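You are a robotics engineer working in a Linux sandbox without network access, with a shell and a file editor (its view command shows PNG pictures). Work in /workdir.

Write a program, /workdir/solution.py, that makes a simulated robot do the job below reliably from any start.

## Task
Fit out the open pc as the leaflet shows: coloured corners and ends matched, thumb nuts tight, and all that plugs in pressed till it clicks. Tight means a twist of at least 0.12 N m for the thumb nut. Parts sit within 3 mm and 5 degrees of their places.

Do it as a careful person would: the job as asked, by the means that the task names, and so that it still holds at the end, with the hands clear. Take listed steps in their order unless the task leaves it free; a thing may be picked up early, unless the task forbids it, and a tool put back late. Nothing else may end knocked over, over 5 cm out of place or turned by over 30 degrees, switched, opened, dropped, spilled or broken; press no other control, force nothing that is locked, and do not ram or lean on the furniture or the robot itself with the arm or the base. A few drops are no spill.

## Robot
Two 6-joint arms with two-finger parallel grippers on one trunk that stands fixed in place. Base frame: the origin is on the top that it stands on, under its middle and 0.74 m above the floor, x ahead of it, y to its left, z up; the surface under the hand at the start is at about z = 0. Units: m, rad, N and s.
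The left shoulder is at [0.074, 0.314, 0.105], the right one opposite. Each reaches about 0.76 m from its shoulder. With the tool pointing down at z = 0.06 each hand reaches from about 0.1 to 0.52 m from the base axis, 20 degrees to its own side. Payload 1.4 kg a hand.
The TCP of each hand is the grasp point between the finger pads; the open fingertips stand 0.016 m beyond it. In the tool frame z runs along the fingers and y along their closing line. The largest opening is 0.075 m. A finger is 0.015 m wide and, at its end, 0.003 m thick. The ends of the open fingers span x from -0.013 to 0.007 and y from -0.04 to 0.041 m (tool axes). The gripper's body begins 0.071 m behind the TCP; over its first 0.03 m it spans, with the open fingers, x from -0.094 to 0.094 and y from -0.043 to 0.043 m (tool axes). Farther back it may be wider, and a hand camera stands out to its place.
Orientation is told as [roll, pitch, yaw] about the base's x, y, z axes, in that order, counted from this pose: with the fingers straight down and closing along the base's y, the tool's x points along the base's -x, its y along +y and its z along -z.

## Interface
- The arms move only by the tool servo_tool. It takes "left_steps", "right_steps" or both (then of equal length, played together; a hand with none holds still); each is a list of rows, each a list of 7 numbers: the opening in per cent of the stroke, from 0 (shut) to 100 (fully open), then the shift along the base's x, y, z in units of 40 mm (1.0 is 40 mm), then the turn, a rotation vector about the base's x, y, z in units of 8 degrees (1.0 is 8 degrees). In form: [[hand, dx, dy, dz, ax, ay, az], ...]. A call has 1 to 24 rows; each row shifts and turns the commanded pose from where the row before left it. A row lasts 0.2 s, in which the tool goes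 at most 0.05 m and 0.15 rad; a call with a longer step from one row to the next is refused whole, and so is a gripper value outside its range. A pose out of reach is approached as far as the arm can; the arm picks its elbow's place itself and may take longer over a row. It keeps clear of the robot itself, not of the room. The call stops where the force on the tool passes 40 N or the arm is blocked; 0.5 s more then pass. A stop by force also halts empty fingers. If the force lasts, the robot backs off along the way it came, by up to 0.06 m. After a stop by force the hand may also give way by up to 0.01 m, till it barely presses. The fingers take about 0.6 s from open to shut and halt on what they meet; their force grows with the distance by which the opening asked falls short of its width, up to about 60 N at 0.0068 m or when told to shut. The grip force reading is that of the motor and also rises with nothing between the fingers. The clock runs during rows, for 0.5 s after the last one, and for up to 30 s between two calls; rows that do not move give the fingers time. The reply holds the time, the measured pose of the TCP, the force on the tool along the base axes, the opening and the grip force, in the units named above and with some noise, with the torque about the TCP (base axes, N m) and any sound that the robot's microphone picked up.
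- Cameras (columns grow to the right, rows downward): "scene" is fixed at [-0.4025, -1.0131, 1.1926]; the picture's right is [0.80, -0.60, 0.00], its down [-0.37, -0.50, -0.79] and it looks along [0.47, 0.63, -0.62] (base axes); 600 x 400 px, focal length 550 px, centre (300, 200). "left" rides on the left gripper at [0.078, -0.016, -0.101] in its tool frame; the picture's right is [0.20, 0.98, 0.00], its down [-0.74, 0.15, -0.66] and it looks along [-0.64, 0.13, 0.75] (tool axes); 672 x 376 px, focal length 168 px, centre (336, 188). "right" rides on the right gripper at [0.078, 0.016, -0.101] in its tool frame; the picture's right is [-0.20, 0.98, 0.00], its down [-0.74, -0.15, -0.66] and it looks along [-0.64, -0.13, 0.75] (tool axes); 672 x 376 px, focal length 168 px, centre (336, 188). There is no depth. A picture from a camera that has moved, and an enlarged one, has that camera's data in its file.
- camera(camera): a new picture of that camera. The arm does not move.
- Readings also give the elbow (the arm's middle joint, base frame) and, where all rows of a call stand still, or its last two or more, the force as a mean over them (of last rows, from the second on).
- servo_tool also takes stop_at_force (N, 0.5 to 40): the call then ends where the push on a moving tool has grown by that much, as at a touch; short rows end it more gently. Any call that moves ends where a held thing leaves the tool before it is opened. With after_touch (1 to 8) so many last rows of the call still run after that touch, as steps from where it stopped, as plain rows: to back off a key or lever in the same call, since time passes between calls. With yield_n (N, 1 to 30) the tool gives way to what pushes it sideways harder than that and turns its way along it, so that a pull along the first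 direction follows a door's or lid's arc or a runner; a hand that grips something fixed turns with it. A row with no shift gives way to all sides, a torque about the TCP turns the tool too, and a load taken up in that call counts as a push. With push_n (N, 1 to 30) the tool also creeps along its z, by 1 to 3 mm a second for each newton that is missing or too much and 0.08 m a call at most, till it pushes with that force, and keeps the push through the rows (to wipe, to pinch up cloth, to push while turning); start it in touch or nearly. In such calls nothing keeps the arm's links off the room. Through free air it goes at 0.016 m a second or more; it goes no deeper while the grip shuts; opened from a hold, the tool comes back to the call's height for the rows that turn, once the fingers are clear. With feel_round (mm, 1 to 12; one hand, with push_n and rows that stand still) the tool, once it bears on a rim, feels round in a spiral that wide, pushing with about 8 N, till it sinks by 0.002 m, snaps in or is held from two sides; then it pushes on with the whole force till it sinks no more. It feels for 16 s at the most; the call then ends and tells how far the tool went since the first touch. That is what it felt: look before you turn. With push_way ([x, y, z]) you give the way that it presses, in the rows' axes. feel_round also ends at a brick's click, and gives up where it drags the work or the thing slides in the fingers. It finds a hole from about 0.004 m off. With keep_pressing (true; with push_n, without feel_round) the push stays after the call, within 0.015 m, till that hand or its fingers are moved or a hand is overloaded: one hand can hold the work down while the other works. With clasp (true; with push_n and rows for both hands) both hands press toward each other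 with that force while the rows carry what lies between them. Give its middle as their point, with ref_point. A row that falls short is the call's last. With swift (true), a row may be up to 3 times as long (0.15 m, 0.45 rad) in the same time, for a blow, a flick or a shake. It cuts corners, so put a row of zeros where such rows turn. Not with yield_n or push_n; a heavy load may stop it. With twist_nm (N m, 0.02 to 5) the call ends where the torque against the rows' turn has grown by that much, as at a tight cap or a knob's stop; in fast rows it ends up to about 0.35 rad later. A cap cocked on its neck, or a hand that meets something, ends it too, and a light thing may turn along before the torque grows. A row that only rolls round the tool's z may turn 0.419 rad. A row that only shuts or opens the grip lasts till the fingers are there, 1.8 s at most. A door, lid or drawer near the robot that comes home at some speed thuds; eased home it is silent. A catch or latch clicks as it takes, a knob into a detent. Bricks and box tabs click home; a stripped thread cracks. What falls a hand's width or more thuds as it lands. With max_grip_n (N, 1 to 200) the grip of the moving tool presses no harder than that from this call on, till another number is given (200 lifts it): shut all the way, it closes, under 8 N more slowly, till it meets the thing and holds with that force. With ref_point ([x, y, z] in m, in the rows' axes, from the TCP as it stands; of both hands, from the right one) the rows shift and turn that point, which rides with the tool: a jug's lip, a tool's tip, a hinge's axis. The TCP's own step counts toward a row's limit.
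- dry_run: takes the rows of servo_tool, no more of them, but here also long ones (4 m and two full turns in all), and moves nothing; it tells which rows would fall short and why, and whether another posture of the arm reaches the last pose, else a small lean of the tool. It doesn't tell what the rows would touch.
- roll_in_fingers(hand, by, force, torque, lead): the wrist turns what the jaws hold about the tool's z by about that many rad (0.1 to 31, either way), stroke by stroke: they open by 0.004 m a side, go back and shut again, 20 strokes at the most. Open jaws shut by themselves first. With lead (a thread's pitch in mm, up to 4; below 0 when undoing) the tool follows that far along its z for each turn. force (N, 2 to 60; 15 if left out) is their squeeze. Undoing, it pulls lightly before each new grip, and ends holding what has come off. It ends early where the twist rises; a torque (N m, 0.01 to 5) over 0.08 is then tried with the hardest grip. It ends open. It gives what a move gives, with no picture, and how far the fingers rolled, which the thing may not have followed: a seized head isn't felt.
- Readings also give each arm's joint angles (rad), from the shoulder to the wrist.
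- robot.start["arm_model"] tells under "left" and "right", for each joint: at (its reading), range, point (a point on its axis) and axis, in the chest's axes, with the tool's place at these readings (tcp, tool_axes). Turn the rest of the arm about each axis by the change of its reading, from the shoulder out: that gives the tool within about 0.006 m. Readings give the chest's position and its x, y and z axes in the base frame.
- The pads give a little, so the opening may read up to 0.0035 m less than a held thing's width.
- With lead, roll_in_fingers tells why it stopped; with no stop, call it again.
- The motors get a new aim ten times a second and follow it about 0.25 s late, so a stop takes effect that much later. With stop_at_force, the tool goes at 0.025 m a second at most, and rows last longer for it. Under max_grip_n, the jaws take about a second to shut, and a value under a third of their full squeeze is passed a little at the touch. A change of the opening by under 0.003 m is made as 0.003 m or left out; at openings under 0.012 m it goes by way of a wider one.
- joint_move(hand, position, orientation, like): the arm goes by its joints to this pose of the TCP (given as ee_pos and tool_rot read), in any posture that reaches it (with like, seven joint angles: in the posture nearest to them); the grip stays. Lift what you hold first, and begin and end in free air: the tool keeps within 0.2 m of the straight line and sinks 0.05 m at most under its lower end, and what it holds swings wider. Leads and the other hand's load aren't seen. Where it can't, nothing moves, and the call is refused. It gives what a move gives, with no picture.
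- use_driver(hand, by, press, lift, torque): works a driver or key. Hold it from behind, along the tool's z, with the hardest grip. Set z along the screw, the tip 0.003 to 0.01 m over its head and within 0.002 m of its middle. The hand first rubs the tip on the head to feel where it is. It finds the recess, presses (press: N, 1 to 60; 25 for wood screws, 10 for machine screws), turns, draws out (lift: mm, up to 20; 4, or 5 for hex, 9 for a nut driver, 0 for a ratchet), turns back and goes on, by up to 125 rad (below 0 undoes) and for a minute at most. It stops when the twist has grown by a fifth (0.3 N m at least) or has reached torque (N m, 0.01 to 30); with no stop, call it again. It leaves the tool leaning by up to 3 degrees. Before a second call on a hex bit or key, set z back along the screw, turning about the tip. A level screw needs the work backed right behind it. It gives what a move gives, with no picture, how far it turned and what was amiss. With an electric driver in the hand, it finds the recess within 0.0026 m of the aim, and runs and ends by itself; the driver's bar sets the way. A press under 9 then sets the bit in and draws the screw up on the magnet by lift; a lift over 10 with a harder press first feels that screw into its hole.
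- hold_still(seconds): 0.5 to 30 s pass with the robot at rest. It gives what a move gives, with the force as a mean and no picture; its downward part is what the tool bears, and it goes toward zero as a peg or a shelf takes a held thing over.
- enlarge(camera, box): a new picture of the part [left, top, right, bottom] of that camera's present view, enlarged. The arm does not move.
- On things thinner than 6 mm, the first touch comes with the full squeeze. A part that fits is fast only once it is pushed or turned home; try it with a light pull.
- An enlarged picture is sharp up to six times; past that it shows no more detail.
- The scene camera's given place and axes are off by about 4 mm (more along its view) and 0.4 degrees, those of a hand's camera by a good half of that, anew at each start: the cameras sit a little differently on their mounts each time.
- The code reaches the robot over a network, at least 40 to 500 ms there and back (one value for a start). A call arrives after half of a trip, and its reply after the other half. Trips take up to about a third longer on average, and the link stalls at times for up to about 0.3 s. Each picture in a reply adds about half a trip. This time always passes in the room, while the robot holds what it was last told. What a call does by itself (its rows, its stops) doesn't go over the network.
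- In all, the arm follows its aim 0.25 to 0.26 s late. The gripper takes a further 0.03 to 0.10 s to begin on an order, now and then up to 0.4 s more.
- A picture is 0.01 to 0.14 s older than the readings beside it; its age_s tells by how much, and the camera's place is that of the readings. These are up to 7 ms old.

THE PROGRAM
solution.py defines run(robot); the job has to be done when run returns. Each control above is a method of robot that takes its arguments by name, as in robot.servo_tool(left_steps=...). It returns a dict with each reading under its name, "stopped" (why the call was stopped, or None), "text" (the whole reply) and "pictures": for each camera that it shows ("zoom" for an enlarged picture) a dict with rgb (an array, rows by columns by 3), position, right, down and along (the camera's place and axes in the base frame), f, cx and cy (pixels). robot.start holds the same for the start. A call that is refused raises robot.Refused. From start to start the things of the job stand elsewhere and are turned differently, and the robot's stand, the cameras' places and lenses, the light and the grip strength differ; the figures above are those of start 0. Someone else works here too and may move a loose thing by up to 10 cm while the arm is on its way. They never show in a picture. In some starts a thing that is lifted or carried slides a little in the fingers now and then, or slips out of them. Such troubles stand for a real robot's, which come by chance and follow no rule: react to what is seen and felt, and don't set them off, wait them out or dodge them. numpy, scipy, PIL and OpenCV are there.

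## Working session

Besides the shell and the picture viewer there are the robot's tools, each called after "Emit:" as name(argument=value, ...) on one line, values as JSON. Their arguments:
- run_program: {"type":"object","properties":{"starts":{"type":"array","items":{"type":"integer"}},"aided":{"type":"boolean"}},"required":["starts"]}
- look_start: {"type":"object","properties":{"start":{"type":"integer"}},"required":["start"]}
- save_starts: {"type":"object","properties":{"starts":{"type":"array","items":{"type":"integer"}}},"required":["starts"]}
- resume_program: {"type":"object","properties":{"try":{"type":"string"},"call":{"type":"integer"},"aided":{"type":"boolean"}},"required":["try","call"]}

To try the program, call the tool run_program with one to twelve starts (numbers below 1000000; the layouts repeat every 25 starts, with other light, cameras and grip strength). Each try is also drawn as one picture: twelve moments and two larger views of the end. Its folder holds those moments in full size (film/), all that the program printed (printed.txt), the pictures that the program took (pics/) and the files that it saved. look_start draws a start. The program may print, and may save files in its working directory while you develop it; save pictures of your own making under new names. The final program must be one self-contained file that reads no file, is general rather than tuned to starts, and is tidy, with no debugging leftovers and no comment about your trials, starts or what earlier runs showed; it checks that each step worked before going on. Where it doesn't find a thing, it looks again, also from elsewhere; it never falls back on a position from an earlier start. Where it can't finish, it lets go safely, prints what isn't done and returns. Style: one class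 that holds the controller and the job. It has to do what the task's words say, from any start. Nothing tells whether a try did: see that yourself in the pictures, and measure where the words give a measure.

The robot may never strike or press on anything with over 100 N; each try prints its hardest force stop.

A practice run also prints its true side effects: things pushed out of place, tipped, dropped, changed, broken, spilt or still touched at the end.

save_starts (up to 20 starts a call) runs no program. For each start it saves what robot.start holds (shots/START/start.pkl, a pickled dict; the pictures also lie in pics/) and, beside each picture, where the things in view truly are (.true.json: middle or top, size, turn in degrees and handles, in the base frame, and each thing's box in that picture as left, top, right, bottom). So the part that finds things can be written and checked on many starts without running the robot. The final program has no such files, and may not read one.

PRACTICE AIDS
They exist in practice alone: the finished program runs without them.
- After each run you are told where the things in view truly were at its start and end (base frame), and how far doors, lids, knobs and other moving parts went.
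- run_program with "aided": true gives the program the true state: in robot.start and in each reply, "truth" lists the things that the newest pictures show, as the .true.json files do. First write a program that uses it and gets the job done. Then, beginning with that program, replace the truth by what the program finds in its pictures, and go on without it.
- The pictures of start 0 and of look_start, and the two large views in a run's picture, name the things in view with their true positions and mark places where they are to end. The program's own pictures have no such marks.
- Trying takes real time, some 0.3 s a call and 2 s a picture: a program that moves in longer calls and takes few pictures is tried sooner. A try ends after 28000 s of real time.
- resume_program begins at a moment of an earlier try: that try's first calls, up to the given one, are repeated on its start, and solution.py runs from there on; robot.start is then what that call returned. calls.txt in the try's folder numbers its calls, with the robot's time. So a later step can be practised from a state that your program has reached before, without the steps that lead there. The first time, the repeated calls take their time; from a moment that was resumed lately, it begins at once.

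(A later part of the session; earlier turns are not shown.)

```bash
cd /workdir; sed -n 40,92p src/d_vision2.py; cat exp/dev.py exp/full.py; cat dev/all.py dev/ed.py dev/lg.sh dev/sec.sh
```

```text
            np.r_[hit.paint[faces], marks.paints[rim].max(1)])
    return shape.templates[direction]


def sketch(view, step=2):
    """A coarse version of a view: its tones, the run of its edges, and the depth of what is known in it."""
    tone = tones(cv2.GaussianBlur(view.rgb, (0, 0), 0.4 * step).astype(np.float32), view.white)
    dx, dy = (cv2.Sobel(tone, -1, *order, scale=step / 16) for order in ((1, 0), (0, 1)))
    xx, yy, xy = (dx * dx).sum(2), (dy * dy).sum(2), (dx * dy).sum(2)
    field = np.dstack([yy - xx, -2 * xy, xx + yy]) / (xx + yy + 0.04 ** 2)[..., None]
    size = view.size // step
    tone, field = (cv2.resize(image, tuple(size), interpolation=cv2.INTER_AREA) for image in (tone, field))
    spread = cv2.GaussianBlur(field, (0, 0), 1.6)
    layers = np.dstack([tone, spread[..., :2] / (spread[..., 2:] + 0.12), np.full(size[::-1], 9, np.float32)])
    plain = (likeness(tone, PAINT_NAMES.index("table")) > 0.5) & (field[..., 2] < 0.25)
    return Record(pose=view.pose, f=view.f / step, centre=view.centre / step, size=size, plain=plain,
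                  odd=~plain, layers=layers.astype(np.float16))


def cover(view, scene):
    """Enters known things into a sketch's depth, and strikes the pixels that have their colours off the odd ones."""
    pixels = pixel_grid(view.size, 2)
    hit = cast(view, [(shape, inverse(view.pose) @ frame) for shape, frame in scene], pixels.reshape(-1, 2))
    depth = np.minimum(hit.depth, 9).reshape(pixels.shape[:2]).astype(np.float32)
    depth = cv2.resize(depth, tuple(view.size), interpolation=cv2.INTER_NEAREST)
    paints = cv2.resize(np.uint8(hit.paint.reshape(pixels.shape[:2])), tuple(view.size), interpolation=cv2.INTER_NEAREST)
    front = cv2.dilate(np.uint8(depth < view.layers[..., 5]), np.ones((5, 5))) > 0
    for paint in np.unique(hit.paint[hit.thing >= 0]):
        near = view.odd & front & (cv2.dilate(np.uint8((paints == paint) & (depth < 9)), np.ones((5, 5))) > 0)
        view.odd[near] = likeness(view.layers[near].astype(np.float32), paint) < 0.45
    view.layers[..., 5] = np.minimum(view.layers[..., 5], depth)


def read_layers(view, local):
    """A sketch's layers behind points in the camera's axes, their pixels, and whether they show."""
    pixels = local[..., :2] / np.maximum(local[..., 2:], np.float32(1e-3)) * np.float32(view.f) + np.float32(view.centre)
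    column, row = (np.clip(pixels[..., k], 0, view.size[k] - 1).astype(np.int32) for k in (0, 1))
    values = view.layers.reshape(-1, 6).take(row * view.size[0] + column, 0).astype(np.float32)
    inside = (np.abs(pixels[..., 0] - column) < 1) & (np.abs(pixels[..., 1] - row) < 1)
    return values, pixels, inside & (local[..., 2] < values[..., 5] + 0.008) & (local[..., 2] > 0.02)


def resemblance(views, shape, frames, most=4):
    """How well the shape at each of these poses matches the best placed sketches, from 0 to 1."""
    middles = apply(frames, shape.middle)
    corners = apply(frames, shape.middle + 0.3 * (shape.high - shape.low) * [[1, 1, 1], [1, -1, 1], [-1, 1, 1], [-1, -1, 1]])
    worth = np.zeros((len(views), len(frames)))
    for k, view in enumerate(views):
        local = apply(inverse(view.pose), corners)
        steep = unit(view.pose[:3, 3] - middles)[:, Z]
        worth[k] = read_layers(view, local)[2].mean(1) * np.minimum(view.f / np.abs(local[:, 0, Z]) / 600, 1) * (0.4 + steep)
    worth *= worth >= np.sort(worth, 0)[-min(most, len(views))]
    total, weight = np.zeros(len(frames)), np.full(len(frames), 0.15)

# ---- development harness
import pickle as _pk, time as _tm, os as _os, sys as _sys, resource as _rs, glob as _gl, zlib as _zl, traceback as _tb
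np.set_printoptions(precision=1, suppress=True, linewidth=200)
class Counter:
    def __init__(s, robot, n=0): s.r=robot; s.n=n; s.start=robot.start; s.Refused=robot.Refused; s.t=0; s.truth={}
    def __getattr__(s, k):
        f=getattr(s.r,k)
        def call(**a):
            s.n+=1
            if s.n>min(CAP): raise Budget('calls')
            r=f(**a); s.t=r.get('time_s',s.t)
            if r.get('heard') and r['heard']!='snap': print('[%d] HEARD'%s.n,r['heard'])
            if r.get('stopped'): print('[%d] STOPPED'%s.n,r['stopped'])
            if 'truth' in r: s.truth=r['truth']
            return r
        return call
def bare(shapes):
    keep=[(s,s.templates) for s in shapes]
    for s in shapes: s.templates={}
    return keep
def save(a, name):
    if not hasattr(a.robot,'n'): return
    d=dict(a.__dict__); d['robot']=d['levels']=None
    keep=bare(list({id(s):s for s in [a.pc.shape]+[k.shape for k in a.kinds]+[t.shape for t in a.things]}.values()))
    open(f'state_{a.robot.n:04d}_{name}.pkl','wb').write(_zl.compress(_pk.dumps((d, a.robot.n)),1))
    for s,t in keep: s.templates=t
def restore(robot, path):
    raw=open(sorted(_gl.glob(path if path[0]=='/' else '/workdir/runs/'+path))[-1],'rb').read()
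    d,n=_pk.loads(raw if raw[0]==0x80 else _zl.decompress(raw)); a=Assembler.__new__(Assembler); a.__dict__=d; a.robot=Counter(robot,n); CUR[0]=a
    a.kinds=part_kinds(); new={k.name:k for k in a.kinds+holder_kinds()}; a.pc.shape=pc_shape(); a.pc.kind=None; a.pc.__dict__.setdefault('astray',False)
    for t in a.things:
        if t.kind: t.kind=tumbled(new[t.kind.name]) if t.kind.leans>1 else new[t.kind.name]; t.shape=t.kind.shape
        t.__dict__.setdefault('last',None); t.__dict__.setdefault('doubted',[]); t.__dict__.setdefault('misses',0); t.__dict__.setdefault('merit',0.3); t.__dict__.setdefault('seat',None)
    for arm in a.arms: arm.__dict__.setdefault('trim',np.zeros(6)); arm.__dict__.setdefault('droop',np.zeros(6))
    d.setdefault('clicks',0); d['setbacks']=d.get('setbacks') or []; d.setdefault('attempt',None); d.setdefault('clutter',np.where(a.ground>a.fixtures,a.ground,0)[::2,::2])
    a.chart(); return a
def plot(a, name='map.png'):
    im=relief(a.scene(),a.ground)[...,0]/1e4; im=cv2.applyColorMap(np.uint8(np.clip(np.sqrt(im/.1),0,1)*255),cv2.COLORMAP_TURBO)
    y=int((a.pc.pose[1,3]-MAP_LOW[1])/CELL); cv2.imwrite(name,im[90:460,max(0,y-290):y+290][::-1,::-1])
FORCE_MODE=[None]; LEVEL=1.5; CUR=[None]; LOG=[None]; KEEP=True
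def trace(*a,level=1):
    if level<=LEVEL: print('[%d]'%(CUR[0].robot.n if CUR[0] and hasattr(CUR[0].robot,'n') else 0),*a)
AUDIT=[]
def audit(arm,reply):
    if not reply['stopped'] and not any('out of reach' in k for k in reply):
        e=gap(arm.aim,chain(arm.side,arm.joints).tool); _pk.dump((CUR[0].robot.n,arm.side,unchain(arm.side,arm.aim),arm.joints,arm.force,arm.torque,arm.load and arm.load.part.kind.name),open('raw.pk','ab')); AUDIT.append((length(e[3:])/MM,length(e[:3])/DEG))
        trace('audit',np.array(AUDIT[-1]),level=3)
class Budget(Exception): pass
CAP=[10**9,10**9]
def steps(a,b): return gap(a,b)*np.repeat([1/DEG,1/MM],3)
def name_of(shape):
    a=CUR[0]
    return 'pc' if shape is a.pc.shape else next((t.kind.name if t.kind else 'leaflet' for t in a.things if t.shape is shape),None)
def shot(views,shape,frame,others,name):
    n=CUR[0].robot.n
    for k,view in enumerate(views):
        im=(255*(view.rgb/255.)**0.7).astype(np.uint8)
        for p in outline(view,[(s,inverse(view.pose)@f) for s,f in [(shape,frame)]+view.own+others],1500,4).pixels: im[int(p[1]),int(p[0])]=(255,0,255)
        im=np.ascontiguousarray(im[::-1,::-1,::-1]); cv2.putText(im,'%d %s %s'%(n,name,view.arm.name),(4,16),0,0.6,(0,255,255),1); cv2.imwrite('v%04d_%s%d.jpg'%(n,name,k),im,[1,80])
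    if KEEP:
        vs=[dict(rgb=cv2.imencode('.jpg',v.rgb,[1,95])[1],pose=v.pose,tool=v.tool,joints=v.joints,white=v.white,f=v.f,centre=v.centre,size=v.size,arm=v.arm.name) for v in views]
        arms=[dict(joints=x.joints,play=x.play,width=x.width) for x in CUR[0].arms]
        _pk.dump(dict(n=n,name=name,views=vs,arms=arms,shape=name_of(shape),frame=frame,others=[(name_of(s),f) for s,f in others]),open('views.pk','ab'))
def keep_views(a,views,part):
    name='stockviews.pk' if part is None else 'lookviews_%04d_%d.pk'%(a.robot.n,[t is part for t in a.things].index(True))
    _pk.dump([dict(rgb=cv2.imencode('.jpg',v.rgb,[1,93])[1],pose=v.pose,tool=v.tool,joints=v.joints,white=v.white,f=v.f,centre=v.centre,size=v.size,arm=v.arm.name,own=[f for s,f in v.own]) for v in views],open(name,'wb'))
    if part is not None: save(a,'look')
def pick_test(a,name,xy,total):
    parts=[t for t in a.things if t.kind and t.kind.name==name and t.pose is not None]; part=min(parts,key=lambda t:length(t.pose[:2,3]*1e3-xy))
    for t in parts:
        if t is not part: t.kind=Record(**{**vars(t.kind),'name':'spare'})
    CAP[0]=a.robot.n+total; print('== pick',name); k=part.kind
    try: a.persist(lambda: a.advance(k,k.seats[0]) or any(x.load for x in a.arms)); r='held'
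    except (Trouble,Budget) as e: r=repr(e)
    CAP[0]=10**9
    return '%s %s at %d/%d; '%(name,r,a.robot.n,len(a.setbacks))
def job(a, only=None, per=450, total=10**9):
    """All steps not yet done; goes on after a failed one."""
    out=[]; CAP[1]=a.robot.n+total
    for i,k in enumerate(a.kinds):
        for j,seat in enumerate(k.seats):
            there=[t for t in a.things if t.kind and t.kind.name==k.name and t.seat is not None and np.abs(t.seat-seat).max()<.005]
            if (only and (i,j) not in only and i not in only) or (there and (not k.proud or getattr(there[0],'tight',0))): continue
            if a.robot.n>=CAP[1] or any(x.load for x in a.arms): continue
            n=a.robot.n; print('== %d.%d'%(i,j),k.name); CAP[0]=n+per
            try:
                a.persist(a.advance,k,seat); out.append('%d.%d:%d%s'%(i,j,a.robot.n-n,'/%d'%len(a.setbacks) if a.setbacks else ''))
                for t in a.things: t.tight=t.seat is not None
            except Exception as e:
                print('FAILED',k.name,repr(e)); out.append('%d.%d:%s'%(i,j,'CAP' if isinstance(e,Budget) else 'FAIL' if isinstance(e,Trouble) else 'CRASH'))
                if not isinstance(e,(Trouble,Budget)): print(_tb.format_exc()[-1100:])
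                CAP[0]=a.robot.n+60; CAP[1]+=60*(a.robot.n>CAP[1]); stop=isinstance(e,Budget) and a.robot.n>CAP[1]-61
                try: a.let_go()
                except Exception: print(_tb.format_exc()[-600:])
                if stop: CAP[1]=0
            save(a,'after_%d_%d'%(i,j))
    CAP[:]=10**9,10**9
    a.recover()
    print('audit pct 50 90 99', np.percentile(AUDIT,[50,90,99],axis=0).T.ravel())
    return 'RESULT '+' '.join(out)+' calls %d time %.0f cpu %.0f'%(a.robot.n,a.robot.t,_tm.process_time())
def quietly(f):
    old=_sys.stdout; _sys.stdout=open('log.txt','w',1)
    try: r=f()
    except Exception: r=_tb.format_exc()[-900:]; print(r)
    else: print(r)
    _sys.stdout=old; print(r)
def fresh(robot,only=None,**k):
    a=CUR[0]=Assembler(Counter(robot)); a.wake(); a.persist(a.get_ready); plot(a); save(a,'stock')
    print('pc',a.pc.pose[:2,3]*1e3,' '.join('%s %.2f'%(t.kind.name[:4],t.merit) for t in a.things if t.kind))
    return job(a,only,**k)
def which(robot):
    import json
    pos=np.array(robot.start['pictures']['scene']['position'])
    table=json.load(open('/workdir/dev/starts.json'))
    L=min(table,key=lambda k:length(np.array(table[k])-pos))
    return int(L) if length(np.array(table[L])-pos)<2e-4 else None
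def known(robot):
    L=which(robot)
    f=sorted(_gl.glob('/workdir/runs/*_start%s/state_*stock.pkl'%L))[-1]
    a=restore(robot,f); a.robot.n=0; a.start_no=int(L)
    keep=[(arm.given_mount,arm.mount) for arm in a.arms]; a.note(robot.start)
    for arm in a.arms: arm.aim=read_pose(robot.start,arm.name); arm.opening=STROKE
    a.wake()
    for arm,(g,m) in zip(a.arms,keep): arm.given_mount,arm.mount=g,m
    return a

def run(robot):
    quietly(lambda: fresh(robot,per=420,total=2300))
import glob,sys,pickle,json,os,time
exec(compile(''.join(open(f).read() for f in sorted(glob.glob(os.environ.get('SRC','/workdir/src')+'/*.py')))+open('/workdir/exp/dev.py').read(),'/tmp/all.py','exec'))
open('/tmp/all.py','w').write(''.join(open(f).read() for f in sorted(glob.glob(os.environ.get('SRC','/workdir/src')+'/*.py')))+open('/workdir/exp/dev.py').read())
class Dummy: start=None; Refused=Exception
def load(pattern): return restore(Dummy(),sorted(glob.glob('/workdir/runs/'+pattern))[-1])
def draw(view,scene,most=3000,im=None,gamma=0.7,spacing=3,col=(255,0,255)):
    im=(255*(view.rgb/255.)**gamma).astype(np.uint8) if im is None else im
    for p in outline(view,[(s,inverse(view.pose)@f) for s,f in scene],most,spacing).pixels: im[int(p[1]),int(p[0])]=col
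    return im
def grid(ims,cols=3,name='/tmp/b.png',sc=1):
    ims=list(ims)
    while len(ims)%cols: ims.append(0*ims[0])
    im=np.vstack([np.hstack(ims[i:i+cols]) for i in range(0,len(ims),cols)])
    cv2.imwrite(name,(im if sc==1 else cv2.resize(im,None,fx=sc,fy=sc,interpolation=cv2.INTER_AREA))[...,::-1])
def truth(start):
    T=[]
    for f in glob.glob(f'/workdir/shots/{start%25}/pics/*.true.json'):
        T+=[t for t in json.load(open(f))['things'] if not any(u['name']==t['name'] and u['centre']==t['centre'] for u in T)]
    return T
def check(a,start):
    T=truth(start); out=[]; P=[t for t in a.things if t.kind and t.pose is not None]
    A=[];B=[]
    for t in P:
        c=[u['centre'] for u in T if u['name'].endswith(t.kind.name)]; m=apply(t.pose,t.shape.middle)
        if c and length(np.array(c)-m).min()<.05: A.append(m); B.append(c[length(np.array(c)-m).argmin()])
    A=np.array(A);B=np.array(B); s=least_squares(lambda x:(apply(pose(spin(Z,x[0]),[x[1],x[2],0]),A)-B).ravel(),[0,0,0],loss='soft_l1',f_scale=.003).x; W=pose(spin(Z,s[0]),[s[1],s[2],0])
    for t in a.things:
        if not t.kind: out.append('leaf%s'%np.round((inverse(a.pc.pose)@t.pose)[:2,3]*1e3)); continue
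        if t.pose is None: out.append(t.kind.name[:4]+' NONE'); continue
        c=[u['centre'] for u in T if u['name'].endswith(t.kind.name)]; m=apply(W@t.pose,t.shape.middle); e=length(np.array(c)-m).min()*1e3 if c else 999
        if 'holder' in t.kind.name: out.append('%s %d'%(t.kind.name[:4],math.atan2(t.pose[1,0],t.pose[0,0])/DEG)); continue
        if e>7 or t.seen.merit<.15: out.append('%s %.2f %s'%(t.kind.name[:4],t.seen.merit,'%.0f'%e if e<30 else np.round(m*1e3)))
    print(start,' | '.join(out))
def shots(run,lo=0,hi=1e9,name=None):
    f=open(sorted(glob.glob('/workdir/runs/'+run))[-1]+'/views.pk','rb')
    while True:
        try: d=pickle.load(f)
        except EOFError: return
        if d['n']>hi: return
        if d['n']>=lo and (name is None or d['name']==name): yield d
_ST={}
def unshot(run,d):
    """views, shape name, frame and others of a kept shot"""
    if run not in _ST: _ST[run]=load(run+'/state_*stock.pkl')
    a=CUR[0]=_ST[run]
    for arm,s in zip(a.arms,d['arms']): arm.__dict__.update(s)
    S={'pc':a.pc.shape,'leaflet':leaflet_shape(),**{k.name:k.shape for k in a.kinds+_HK}}
    V=[]
    for v in d['views']:
        v=Record(**v); v.arm=a.arms[v.arm=='right']; v.rgb=cv2.imdecode(v.rgb,1); v.own=a.robot_scene(v.arm,v.tool); V.append(v)
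    if len(V)>1: V[1].own[1]=(V[1].own[1][0],V[0].tool)
    return V,[(S[n],f) for n,f in d['others'] if n in S]
_HK=holder_kinds()
def sub(f,a,b,n=1):
    f='/workdir/src/'+f if '/' not in f else f
    s=open(f).read(); assert s.count(a)>=1,(f,a); open(f,'w').write(s.replace(a,b) if n==0 else s.replace(a,b,n))
def between(f,a,b,new):
    f='/workdir/src/'+f if '/' not in f else f
    s=open(f).read(); i=s.index(a); j=s.index(b,i+1) if b else len(s); open(f,'w').write(s[:i]+new+s[j:])
#!/bin/sh
# summary of troubles in runs
for d in /workdir/runs/$1*; do echo "--- $(basename $d)"; grep -E "^==|Trying|FAILED|HEARD|While|Error" $d/log.txt | sed 's/Trying again: //; s/^== /\n/' | cut -c1-${2:-90} | uniq -c | awk '{c=$1; $1=""; printf "%s%s", $0, (c>1? " x" c ";":";")} END{print ""}' | sed 's/; *;/\n/g' | grep ";.*[a-z]" ; done
#!/bin/sh
awk -v a="== $2" '/^==/{p=index($0,a)==1} p' /workdir/runs/$1/log.txt
```

```bash
cd /workdir; cat src/c_models.py src/a_head.py
```

```text
SIGNS = list(itertools.product((1, -1), (1, -1)))
FIRM = 35.5    # N, a little under the force at which the arms stop by themselves
SOCKET = (50.1, 44.6)
STUDS = [(SOCKET[0] + 37.5 * i, SOCKET[1] + 37.5 * j) for i, j in SIGNS]


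def span(middle, half):
    return middle - half, middle + half


def pc_shape():
    """The case and its board, in mm: x away from the robot, y to the left."""
    x, y = SOCKET
    solids = walls("black", (-110, 110), (-143, 143), (0, 33.8), 2.5)
    solids += box("metal", (-107.5, 107.5), (-140.5, 140.5), (0, 6))
    solids += box("green", (-103.3, 103.3), (-57.5, 137), (10.4, 12))
    solids += box("blue", (-27, -19.4), (22, 115.4), (12, 20))
    solids += box("white", (-79.2, -71.5), (78.3, 111.3), (12, 20))
    solids += box("ochre", span(x, 17.1), span(y, 17.1), (12, 19))
    solids += prism("yellow", [(33.3, 77.7), (17, 77.7), (17, 61.4)], (12, 12.2))
    for i, j in SIGNS:
        solids += box("black", (x + 19.3 * i, x + 22.3 * i), (y + 13.2 * j, y + 22.3 * j), (12, 21.8))
        solids += box("black", (x + 13.2 * i, x + 22.3 * i), (y + 19.3 * j, y + 22.3 * j), (12, 21.8))
    for x, y in [(5.1 + 11 * k, 99.7) for k in range(9)] + [(-56.1, 73.7 + 12 * k) for k in range(4)]:
        solids += rod("metal", x, y, [(12, 3.05), (18.7, 3.05)], 12)
    for x, y in STUDS:
        solids += rod("ochre", x, y, [(12, 4.15), (26.8, 4.15)], 12)
        solids += rod("metal", x, y, [(26.8, 2.55), (38.5, 2.55), (40.3, 1.3)], 12)
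    for y in (-20.8, -46.7):
        solids += box("black", (-48, 92.1), span(y, 4.3), (12, 20))
        solids += box("white", (92.1, 98.1), span(y, 4.3), (12, 23.6))
    for y in (-82.7, -118.7):
        solids += walls("black", (-104.1, 1.4), span(y, 8), (6, 28), 1.6)
        solids += box("yellow", (1.4, 4.2), span(y, 8), (6, 28))
        solids += box("black", (-102.5, -49), span(y, 6.4), (6, 11)) + box("black", (-4, -0.2), span(y, 6.4), (6, 11))
    solids += walls("metal", (11, 103.6), (-129.2, -72.1), (6, 20), 1.7)
    solids += walls("black", (18.6, 81.6), (111.7, 133.9), (12, 28), 1.7)
    solids += walls("black", (-96.7, -59.7), (-52.4, -15.4), (12, 18.2), 1.7)
    return body(solids)


def rack_shape():
    """The slotted foam holder."""
    solids = box("pink", (-135, 135), (-80, 80), (0, 8))
    for x in (-118, -74, -28, 28):
        solids += box("pink", span(x, 14.5), (-74.5, 74.5), (8, 17))
    for x in (71, 117):
        solids += walls("pink", span(x, 11.5), (-57, 57), (8, 28), 4)
    return body(solids)


def mat_shape():
    """The pegged foam holder."""
    solids = box("pink", (-100, 100), (-50, 50), (0, 8)) + box("pink", (-68, -42), (-34, -8), (8, 20))
    solids += walls("pink", (16.4, 84.2), (-39.4, -12.6), (8, 20), 4)
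    for x in (-78, -34, 10, 54):
        solids += rod("white", x, 30.4, [(8, 2), (18.5, 2)], 8)
    return body(solids)


def leaflet_shape():
    """A leaflet leaning back, from the middle of its foot."""
    return body([hull("paper", [(x + k, y, z) for x, z in ((0, 0), (157, 271)) for y in (-211, 211) for k in (0, 2)])])


# The parts, each turned as it sits in the PC, with its origin under the middle of what plugs in.

def processor_shape():
    return body(box("green", (-18.8, 18.8), (-18.8, 18.8), (0, 2)) + box("metal", (-17.4, 17.4), (-17.4, 17.4), (2, 4.7))
                + prism("yellow", [(-16.6, 16.6), (-3.4, 16.6), (-16.6, 3.4)], (4.7, 4.8)))


def large_sink_shape():
    solids = box("metal", (-17, 17), (-17, 17), (0, 2.7)) + box("metal", (-45, 45), (-45, 45), (2.7, 5.7))
    for k in range(14):
        solids += box("metal", (-28, 28), span(-27 + 54 * k / 13, 1), (5.7, 27.6))
    for i, j in SIGNS:
        solids += rod("any", 37.5 * i, 37.5 * j, [(5.7, 3.6), (5.8, 3.6)])
        solids += rod("black", 22.5 * i, 22.5 * j, [(27.6, 2), (32, 2), (34.8, 0.7)], 12)
    return body(solids)


def nut_shape():
    return body(rod("yellow", 0, 0, [(0, 5.4), (26.1, 5.4)], 24) + rod("yellow", 0, 0, [(26.1, 8.35), (38, 8.15)], 24))


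def cooler_fan_shape():
    solids = box("black", (-28, 28), (-28, 28), (0, 15))
    solids += rod("any", 0, 0, [(-0.05, 26), (15.05, 26)], 32) + rod("red", 0, 0, [(-0.1, 11), (15.1, 11)], 24)
    for i, j in SIGNS:
        solids += rod("any", 22.5 * i, 22.5 * j, [(-0.05, 2.5), (15.05, 2.5)], 12)
    return body(solids)


def case_fan_shape():
    return body(box("black", (-28, 28), (-7.5, 7.5), (0, 56)) + rod("any", 0, 28, [(-7.55, 26), (7.55, 26)], 32, Y)
                + rod("white", 0, 28, [(-7.6, 11), (7.6, 11)], 24, Y))


def small_sink_shape():
    solids = box("blue", (-15, 15), (-15, 15), (0, 3))
    for k in range(7):
        solids += box("blue", (-15, 15), span(-13.8 + 4.6 * k, 1.2), (3, 20))
    return body(solids)


def memory_shape():
    return body(box("red", (-66, 44.2), (-3.3, 3.3), (6.1, 35.5)) + box("white", (44.2, 66), (-3.5, 3.5), (6.1, 35.5))
                + box("yellow", (-65.7, 65.7), (-0.8, 0.8), (0, 6.1)))


def graphics_shape():
    solids = box("black", (-0.8, 0.8), (-66, 66.5), (6.7, 61)) + box("yellow", (-0.8, 0.8), (-42.7, 42.7), (0, 6.7))
    solids += box("purple", (-13.4, -0.8), (-61.3, 48.1), (7.5, 60.2)) + box("metal", (-14.8, 3.3), (66.5, 67.7), (6.7, 64.7))
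    solids += rod("black", -11.4, 33.5, [(-13.5, 22.1), (-13.4, 22.1)], 24, X)
    return body(solids + rod("metal", -11.4, 33.5, [(-13.6, 8.2), (-13.5, 8.2)], 16, X))


def network_shape():
    solids = box("green", (-0.8, 0.8), (-34.9, 40.3), (6.7, 52.8)) + box("yellow", (-0.8, 0.8), (-12.3, 12.3), (0, 6.7))
    solids += box("green", (-9.2, -0.8), (-26.8, 13.7), (8.7, 52.1)) + box("metal", (-14.8, 3.3), (40.3, 41.5), (6.7, 56.7))
    return body(solids + box("metal", (-12.4, -0.8), (18.3, 40.3), (7, 26.4)))


def drive_shape():
    solids = box("metal", (-49.9, 49.9), (-4.7, 4.7), (4.8, 70.6)) + box("black", (3, 43), (-2.8, 2.8), (0, 4.8))
    return body(solids + box("black", (-49.9, 26.1), (-4.7, 4.7), (70.6, 74.1))
                + box("yellow", (26.1, 49.9), (-4.7, 4.7), (70.6, 74.1)))


def supply_shape():
    solids = box("slate", (-42.5, 42.5), (-25, 25), (0, 55)) + box("white", (-34, 34), (-25.1, 25.1), (18, 40))
    for k in range(-5, 6):
        solids += box("black", span(6.7 * k, 1.5), (-17, 17), (55, 55.1))
    return body(solids)


def site(x, y, z, axis, width, depth, cost=0):
    """A place to grip: its middle, the axis along which the jaws close, its width, and how far the tips go past it.

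    A cost marks one that is only for want of a better."""
    return Record(point=np.array([x, y, z]) * MM, axis=axis, width=width * MM, depth=depth * MM, cost=cost)


def kind(name, shape, marks, seats=(), sites=(), entry=0, symmetry=1, doubles=(), heights=(0, 8), rests=(0,),
         stands=False, base=None, force=6, clicks=False, proud=0):
    """A kind of thing.

    marks are the paints by which it is spotted, doubles the quarter turns after which it looks much
    the same, heights those of what it may rest on and rests its leans about y there. It enters its
    seats in the PC, or on another part as its base, over entry mm, in any of symmetry turns, and is
    pressed with up to force N; a nut then stands proud mm over its seat. One that stands can be set down."""
    turns = pose(spin(Z, np.arange(symmetry) * 2 * math.pi / symmetry))
    return Record(name=name, shape=shape, marks=marks, seats=np.array(seats) * MM, entry=entry * MM, turns=turns,
                  skin=skin(shape.solids, 5 * MM), grips=grips_of(shape, sites, turns), doubles=doubles, heights=heights,
                  rests=spin(Y, np.array(rests) * DEG), leans=int(any(rests)), stands=stands, base=base,
                  force=force, clicks=clicks, proud=proud * MM, slant=(12 if proud else 4) * DEG, round=symmetry > 4)


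def tumbled(kind):
    """The same kind of thing after a fall: it may lie on any side, and in the PC as well."""
    sides = np.r_[kind.rests, spin(Y, np.array([0, 90, -90, 180]) * DEG), spin(X, np.array([90, -90]) * DEG)]
    return kind if kind.leans > 1 else Record(**{**vars(kind), "rests": sides, "leans": 2, "heights": (0, 0, 8, 12, 20, 30)})


@functools.lru_cache(1)
def part_kinds():
    """The parts in the leaflet's order."""
    return [
        kind("processor", processor_shape(), ["yellow"], [(*SOCKET, 19)],
             [site(0, 0, 0.8, axis, 37.6, depth) for axis in (X, Y) for depth in (2.5, 4.5)]
             + [site(x, y, 2.4, Z, 4.7, 4, 2) for x, y in ((11, 0), (-11, 0), (0, 11), (0, -11))],
             entry=3, doubles=(1, 2, 3), heights=(20,), stands=True),
        kind("large heat sink", large_sink_shape(), ["metal"], [(*SOCKET, 24)],
             [site(0, 0, 18, axis, 56, 7) for axis in (X, Y)] + [site(0, 0, 1.3, axis, 34, 0.5, 6) for axis in (X, Y)]
             + [site(x, y, 4.2, Z, 3, 5, 4) for x, y in ((38, 0), (0, 38))]
             + [site(0, 16, 20, X, 56, 7, 1), site(16, 0, 20, Y, 56, 7, 1)],
             entry=14, symmetry=2, doubles=(1,), heights=(0,), stands=True),
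        kind("thumb nut", nut_shape(), ["yellow"], [(*stud, 29.8) for stud in STUDS],
             [site(0, 0, 32, Y, 16.6, 4.5), site(0, 0, 8, Y, 10.8, 3.5), site(0, 0, 14, Y, 10.8, 3.5)],
             entry=10.5, symmetry=8, doubles=(2,), heights=(0, 0, 8), rests=(83.6,), force=2, proud=4.2),
        kind("red cooler fan", cooler_fan_shape(), ["red"], [(*SOCKET, 51.6)],
             [site(0, 0, 8, Y, 56, 4), site(-19, 0, 8, Y, 56, 4, 1), site(19, 0, 8, Y, 56, 4, 1), site(21, 21, 7.5, Z, 15, 6, 2)],
             entry=7, symmetry=4, stands=True, base="large heat sink", force=FIRM, clicks=True),
        kind("small heat sink", small_sink_shape(), ["blue"], [(-78.2, -33.9, 13)],
             [site(0, 0, 13, axis, 30, 5) for axis in (X, Y)] + [site(x, 0, 15, Y, 30, 4, 1) for x in (-9, 9)]
             + [site(0, y, 15, X, 30, 4, 1) for y in (-9, 9)] + [site(0, 0, 10, Z, 20, 4, 2)],
             entry=5.2, symmetry=2, doubles=(1,), stands=True, force=FIRM, clicks=True),
        kind("case fan", case_fan_shape(), ["black"], [(50.1, 122.8, 12)],
             [site(0, 0, 44, X, 56, 8)] + [site(x, 0, 47, Y, 15, 9) for x in (0, 20)] + [site(20, 0, 14, Y, 15, 6)]
             + [site(0, 0, z, X, 56, 4, 0.5) for z in (10, 28, 46)] + [site(x, 0, 28, Z, 56, 4, 0.5) for x in (0, 18)],
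             entry=16, symmetry=2, heights=(8,), force=12),
        kind("memory module", memory_shape(), ["red"], [(22.05, y, 13.5) for y in (-20.5, -46.4)],
             [site(x, 0, 26, Y, 6.6, 8) for x in (0, -20, 20, -48, 48)]
             + [site(x, 0, 17.75, Z, 35.5, 3, 1) for x in (0, -30, 30, -55, 55)],
             entry=6.5, doubles=(2,), heights=(11,), force=FIRM, clicks=True),
        kind("network card", network_shape(), ["green"], [(-75.35, 94.8, 13.5)],
             [site(-4.15, y, 39, X, 9.9, 8) for y in (0, -16)] + [site(-4.15, -12, 20, X, 9.9, 6, 1)]
             + [site(-2, 0, 26.25, Z, 52.5, 5), site(-2, 26, 29.55, Z, 45.9, 5), site(-2, -23, 29.55, Z, 45.9, 5)]
             + [site(-9, 40.9, 42, Y, 1.2, 4, 6)],
             entry=6.5, doubles=(1, 2, 3), heights=(0, 10), rests=(0, -90, -90), force=FIRM, clicks=True),
        kind("graphics card", graphics_shape(), ["black", "purple", "yellow"], [(-23.2, 68.7, 13.5)],
             [site(-6.25, y, 46, X, 14.1, 9) for y in (0, -22, 22, -48)] + [site(-6.25, y, 20, X, 14.1, 7, 1) for y in (-40, 30)]
             + [site(-3, y, 30.25, Z, 60.5, 6) for y in (0, -32, 32)]
             + [site(-3, y, 33.55, Z, 53.9, 5) for y in (-54, 54)] + [site(-8, 67.1, z, Y, 1.2, 4, 6) for z in (20, 36, 52)],
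             entry=6.5, doubles=(2,), heights=(0, 10), rests=(0, -90, -90), force=FIRM, clicks=True),
        kind("disk drive", drive_shape(), ["yellow"], [(-51.35, y, 6.2) for y in (-82.7, -118.7)],
             [site(x, 0, 58, Y, 9.4, 10) for x in (0, -16, 16, -32, 32)] + [site(x, 0, 24, Y, 9.4, 10) for x in (-30, 0, 30)]
             + [site(x, 0, 66, Y, 9.4, 6, 1) for x in (-42, 42)] + [site(x, 0, 39.45, Z, 69.3, 3.5, 3) for x in (-12, -36)],
             entry=22, doubles=(2,), heights=(8,), force=FIRM, clicks=True),
        kind("power supply", supply_shape(), ["slate", "black"], [(57.3, -100.65, 6)],
             [site(x, 0, 42, Y, 50, 9) for x in (0, -16, 16)] + [site(x, 0, 46, Y, 50, 8, 1) for x in (-32, 32)]
             + [site(x, 0, 12, Y, 50, 8, 1) for x in (0, -25, 25)] + [site(x, 12, 27.5, Z, 55, 8, 1) for x in (0, -25, 25)],
             entry=14, symmetry=2, heights=(0,), stands=True, force=12),
    ]


def holder_kinds():
    return [kind(name, shape, ["pink"], doubles=(2,), heights=(0,))
            for name, shape in (("slotted holder", rack_shape()), ("pegged holder", mat_shape()))]


def homes_of(holder, part):
    """The poses, in a holder's axes, of the places that it has for such a part."""
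    places = {("slotted holder", "memory module"): [(-117.5, 0, 11, -90), (-73.5, 0, 11, -90)],
              ("slotted holder", "disk drive"): [(117, 0, 8, -90), (70.5, 0, 8, -90)],
              ("slotted holder", "network card"): [(-28, 0, 10, 0)],
              ("slotted holder", "graphics card"): [(28, 0, 10, 0)],
              ("pegged holder", "processor"): [(-55.5, -22, 20, 90)],
              ("pegged holder", "case fan"): [(49.5, -26, 8, 0)]}.get((holder.kind.name, part.kind.name), [])
    return [pose(spin(Z, place[3] * DEG), np.array(place[:3]) * MM) for place in places]
"""Fits out the open PC as its leaflet shows, with two arms and their hand cameras.

Every thing is a small model of convex solids. The cameras lay these models on their pictures to
tell where things are, and the same models keep the hands clear of what stands around. Lengths are
in m, except in the models, which are in mm.
"""
import functools
import heapq
import itertools
import math
from types import SimpleNamespace as Record

import cv2
import numpy as np
from scipy.optimize import least_squares
from scipy.spatial import ConvexHull
from scipy.spatial.transform import Rotation

cv2.setNumThreads(1)
MM = 0.001
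DEG = math.pi / 180
UP = np.array([0.0, 0.0, 1.0])
DOWNWARD = np.diag([-1.0, 1.0, -1.0])
X, Y, Z = range(3)


# ---------------------------------------------------------------- poses (singly or in stacks)

def spin(axis, angle):
    angle = np.asarray(angle, float)
    i, j = (axis + 1) % 3, (axis + 2) % 3
    out = np.zeros(angle.shape + (3, 3))
    out[..., axis, axis] = 1
    out[..., i, i] = out[..., j, j] = np.cos(angle)
    out[..., j, i] = np.sin(angle)
    out[..., i, j] = -out[..., j, i]
    return out


def exp_rot(vector):
    return Rotation.from_rotvec(vector).as_matrix()


def log_rot(matrix):
    return Rotation.from_matrix(matrix).as_rotvec()


def pose(rotation=np.eye(3), position=(0, 0, 0)):
    out = np.zeros(np.broadcast_shapes(np.shape(rotation)[:-2], np.shape(position)[:-1]) + (4, 4))
    out[..., :3, :3], out[..., :3, 3], out[..., 3, 3] = rotation, position, 1
    return out


def inverse(frame):
    back = np.swapaxes(frame[..., :3, :3], -1, -2)
    return pose(back, -(back @ frame[..., :3, 3:])[..., 0])


def apply(frame, points):
    """Points in a frame's axes, told in its parent's."""
    turned = np.asarray(points, float) @ np.swapaxes(frame[..., :3, :3], -1, -2)
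    stacked = frame.ndim > 2 and np.ndim(points) > 1
    return turned + (frame[..., None, :3, 3] if stacked else frame[..., :3, 3])


def shifted(frame, shift):
    return pose(frame[..., :3, :3], frame[..., :3, 3] + shift)


def level(frame):
    """The frame set upright on the table."""
    return pose(spin(Z, math.atan2(frame[Y, X], frame[X, X])), frame[:3, 3] * [1, 1, 0])


def nudged(frame, step):
    """The frame after a small step (turn, shift) in its own axes."""
    return frame @ pose(exp_rot(step[..., :3]), step[..., 3:])


def gap(start, end):
    """The step (turn, shift) in start's axes that leads to end."""
    between = inverse(start) @ end
    return np.concatenate([log_rot(between[..., :3, :3]), between[..., :3, 3]], -1)


def length(vector):
    return np.linalg.norm(vector, axis=-1)


def unit(vector):
    return np.asarray(vector, float) / np.maximum(length(vector), 1e-12)[..., None]


def axes_from(along, across):
    """The rotation whose z is along and whose y is as near to across as may be."""
    along = unit(along)
    first = unit(np.cross(across, along))
    return np.stack(np.broadcast_arrays(first, np.cross(along, first), along), -1)


def doubt(degrees, millimetres):
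    """The covariance of a step, from its spreads about and along the axes."""
    return np.diag(np.r_[np.ones(3) * degrees * DEG, np.ones(3) * millimetres * MM] ** 2)
```

```bash
cd /workdir; grep -h -E "held up|STOPPED" runs/042_*/log.txt | sed 's/^\[[0-9]*\]//' | cut -c1-170 | sort | uniq -c | sort -rn | head -14; grep -h "seated" runs/042_*/log.txt | awk '{n=""; for(i=3;$i!="views";i++) n=n $i; v=$(i+1); f=$(i+3); a[n" "v]=a[n" "v]" "f} END{for(k in a) print k, a[k]}' | cut -c1-420; cat src/f_plan.py src/b_solids.py | head -140
```

```text
     37  STOPPED stopped in row 4 (left hand): the torque grew by the amount asked; the commanded pose is now the measured one
     16  STOPPED stopped in row 21 (left hand): the torque grew by the amount asked; the commanded pose is now the measured one
      7  STOPPED stopped in row 20 (left hand): the torque grew by the amount asked; the commanded pose is now the measured one
      6 Trying again: the left arm was held up (left hand out of reach, approached as far as the arm can).
      6  STOPPED stopped in row 15 (left hand): the torque grew by the amount asked; the commanded pose is now the measured one
      4 Trying again: the right arm was held up (right hand out of reach, approached as far as the arm can).
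      4  STOPPED stopped in row 5 (left hand): the force on the tool passed its limit at 40 N (the readings are from after the stop); the commanded pose is now the measured one
      3  STOPPED stopped in row 6 (left hand): the force on the tool passed its limit at 40 N (the readings are from after the stop); the commanded pose is now the measured one
      3  STOPPED stopped in row 5 (left hand): the arm was blocked; the commanded pose is now the measured one
      3  STOPPED stopped in row 3 (left hand): the torque grew by the amount asked; the commanded pose is now the measured one
      3  STOPPED stopped in row 14 (left hand): the torque grew by the amount asked; the commanded pose is now the measured one
      2 While clearing the hands, the right arm was held up (right hand out of reach, approached as far as the arm can).
      2  STOPPED stopped in row 5 (left hand): the torque grew by the amount asked; the commanded pose is now the measured one
      2  STOPPED stopped in row 4 (right hand): the torque grew by the amount asked; the commanded pose is now the measured one
thumbnut 1  0.46
thumbnut 2  0.48 0.43 0.43 0.60 0.56 0.38 0.48 0.53 0.44 0.48 0.51 0.43 0.56 0.40 0.49 0.47 0.40 0.47 0.51 0.22 0.57 0.42 0.55 0.53 0.42 0.55 0.14 0.43 0.49 0.46 0.32 0.44 0.48 0.47 0.30 0.53 0.40 0.50 0.55 0.04 0.42 0.37 0.10 0.42 0.44 0.42 0.45 0.39 0.02 0.49 0.55 0.45 0.37 0.48 0.49 0.49 0.49 0.57 0.54 0.33 0.31 0.48 0.59 0.58 0.33 0.54 0.56 0.34 0.37 0.10 0.40 0.40 0.39 0.39 0.45 0.42 0.47 0.34 0.47 0.44 0.48 0.3
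processor 2  0.53 0.48 0.42 0.50 0.49 0.40 0.44 0.39 0.50 0.49 0.50 0.45
powersupply 2  0.76 0.69 0.73 0.75 0.76 0.78 0.78 0.74 0.74
largeheatsink 2  0.59 0.54 0.63 0.62 0.49 0.48 0.59 0.52 0.54 0.49 0.46 0.55
casefan 2  0.69 0.62 0.62 0.49 0.71 0.55 0.63 0.54 0.63 0.60 0.64 0.59

# ---------------------------------------------------------------- planning

HOVER = 0.04
BACK = pose(position=[0, 0, -HOVER])
PECKS = np.array([(0, 0), (0, 0), (1.3, 0), (-1.3, 0), (0, 1.3), (0, -1.3), (2, 2), (-2, -2), (2, -2), (-2, 2)]) * MM
PITCH = 0.8 * MM
TIGHT = 0.17    # N m
THIN = 2.5 * MM    # a grip up to this width can't be told from an empty one by the opening
REGRIP = 4    # what a change of grip costs a plan
SETBACKS = 12    # borne in one step before it is given up


def cheapest(costs):
    """The indices of the finite costs, the lowest first."""
    return np.argsort(costs)[:np.isfinite(costs).sum()]


def grip_of(load):
    return as_grips([(inverse(load.pose), load.width, 0)])


def holding(load, frame, height):
    """The tool's pose at which a held part is this high over a pose."""
    return shifted(frame, height * UP) @ inverse(load.pose)


def varied(grips, costs, count):
    """The indices of cheap grips of which no two are much alike."""
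    return thin_out(grips.pose[:len(costs)], costs, [PAD, [0, 0, -0.06], [-0.05, 0, -0.03]], count, 0.016)


def passing_costs(first, second):
    """What it costs to pass a part from each of the first grips to each of the second."""
    room = room_between(first, second)
    return np.where(room > 2 * MM, REGRIP + 6 * MM / np.maximum(room, MM), np.inf)


@functools.lru_cache(2)
def meeting_poses(side):
    """Tool poses, spread at random, that an arm reaches with ease in the air between the two arms."""
    random = np.random.default_rng(1)
    tools = pose(Rotation.from_quat(random.normal(size=(40000, 4))).as_matrix(),
                 random.uniform([0.17, -0.12, 0.1], [0.42, 0.12, 0.32], (40000, 3)))
    return tools[leeway(unchain(side, tools)) > 0.15][:4000]

# ---------------------------------------------------------------- shapes

# Paints: log brightness against the table, two log colour ratios, and how far each may stray.
PAINTS = {
    "any": (0.0, 0.0, 0.0, 9.0, 9.0),
    "table": (-0.05, 0.0, 0.0, 0.4, 0.06),
    "black": (-1.45, 0.02, -0.01, 0.55, 0.18),
    "slate": (-0.75, 0.0, 0.02, 0.42, 0.1),
    "finger": (-1.15, 0.02, -0.03, 0.5, 0.13),
    "metal": (-0.3, 0.04, 0.0, 0.75, 0.19),
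    "white": (-0.15, 0.05, -0.05, 0.5, 0.15),
    "paper": (0.15, 0.022, -0.043, 0.3, 0.035),
    "green": (-0.9, -0.58, -0.36, 0.55, 0.3),
    "blue": (-1.0, -0.55, 0.6, 0.7, 0.3),
    "red": (-0.8, 0.9, -0.07, 0.6, 0.28),
    "purple": (-0.9, 0.37, 0.55, 0.6, 0.22),
    "yellow": (-0.4, 0.24, -1.2, 0.6, 0.38),
    "ochre": (-0.7, 0.19, -0.65, 0.5, 0.27),
    "pink": (-0.35, 0.32, 0.03, 0.55, 0.13),
}
PAINT_NAMES = list(PAINTS)
PAINT_TABLE = np.array(list(PAINTS.values()), np.float32)


def hull(paint, points):
    """A convex solid from its corners in mm: its planes and the edges between them."""
    points = np.asarray(points, float) * MM
    found = ConvexHull(points)
    planes, face = [], []
    for equation in found.equations:
        same = [i for i, p in enumerate(planes) if p[:3] @ equation[:3] > 1 - 1e-7]
        face.append(same[0] if same else len(planes))
        if not same:
            planes.append(equation)
    edges = [(*np.delete(found.simplices[i], k), face[i], face[j])
             for i, near in enumerate(found.neighbors) for k, j in enumerate(near)
             if i < j and face[i] != face[j]]
    return Record(paint=PAINT_NAMES.index(paint), points=points, planes=np.array(planes),
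                  edges=np.array(edges))


def box(paint, xs, ys, zs):
    return [hull(paint, list(itertools.product(xs, ys, zs)))]


def rod(paint, x, y, rings, sides=16, axis=2):
    """A round solid through (x, y) from rings of (height, radius), along z or another axis."""
    turn = np.arange(sides) * 2 * math.pi / sides
    points = [(x + r * math.cos(t), y + r * math.sin(t), z) for z, r in rings for t in turn]
    return [hull(paint, np.array(points)[:, {0: [2, 0, 1], 1: [0, 2, 1], 2: [0, 1, 2]}[axis]])]


def prism(paint, corners, zs):
    return [hull(paint, [(x, y, z) for x, y in corners for z in zs])]


def walls(paint, xs, ys, zs, thick):
    """An open frame with these outer bounds."""
    (x0, x1), (y0, y1) = xs, ys
    return (box(paint, (x0, x0 + thick), ys, zs) + box(paint, (x1 - thick, x1), ys, zs)
            + box(paint, xs, (y0, y0 + thick), zs) + box(paint, xs, (y1 - thick, y1), zs))


def skin(solids, spacing):
    """Points spread over the solids' faces, about this far apart."""
    points = []
    for solid in solids:
        for corners in solid.points[ConvexHull(solid.points).simplices]:
            count = int(length(corners - np.roll(corners, 1, 0)).max() / spacing * 1.5) + 1
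            shares = np.array([(i, j, count - i - j) for i in range(count + 1) for j in range(count + 1 - i)])
            points.append(shares / count @ corners)
    points = np.concatenate([s.points for s in solids] + points)
    return points[np.sort(np.unique(np.round(points / spacing), axis=0, return_index=True)[1])]


def body(solids):
    """Solids joined into one rigid shape, with flat tables of their edges."""
    points = np.concatenate([s.points for s in solids])
    low, high = points.min(0), points.max(0)
    bulk = [hull("any", points / MM)]
    return Record(
        solids=solids, low=low, high=high, middle=(low + high) / 2, foot=points[points[:, Z] < low[Z] + 7 * MM] * [1, 1, 0],
        templates={}, bulk=bulk, skin=skin(bulk, max(6 * MM, length(high - low) / 16)),
        ends=np.concatenate([s.points[s.edges[:, :2]] for s in solids]),
        normals=np.concatenate([s.planes[s.edges[:, 2:], :3] for s in solids]),
        owner=np.concatenate([np.full(len(s.edges), i) for i, s in enumerate(solids)]),
        corners=np.array([list(itertools.product(*zip(s.points.min(0), s.points.max(0))))
                          for s in solids]))
```

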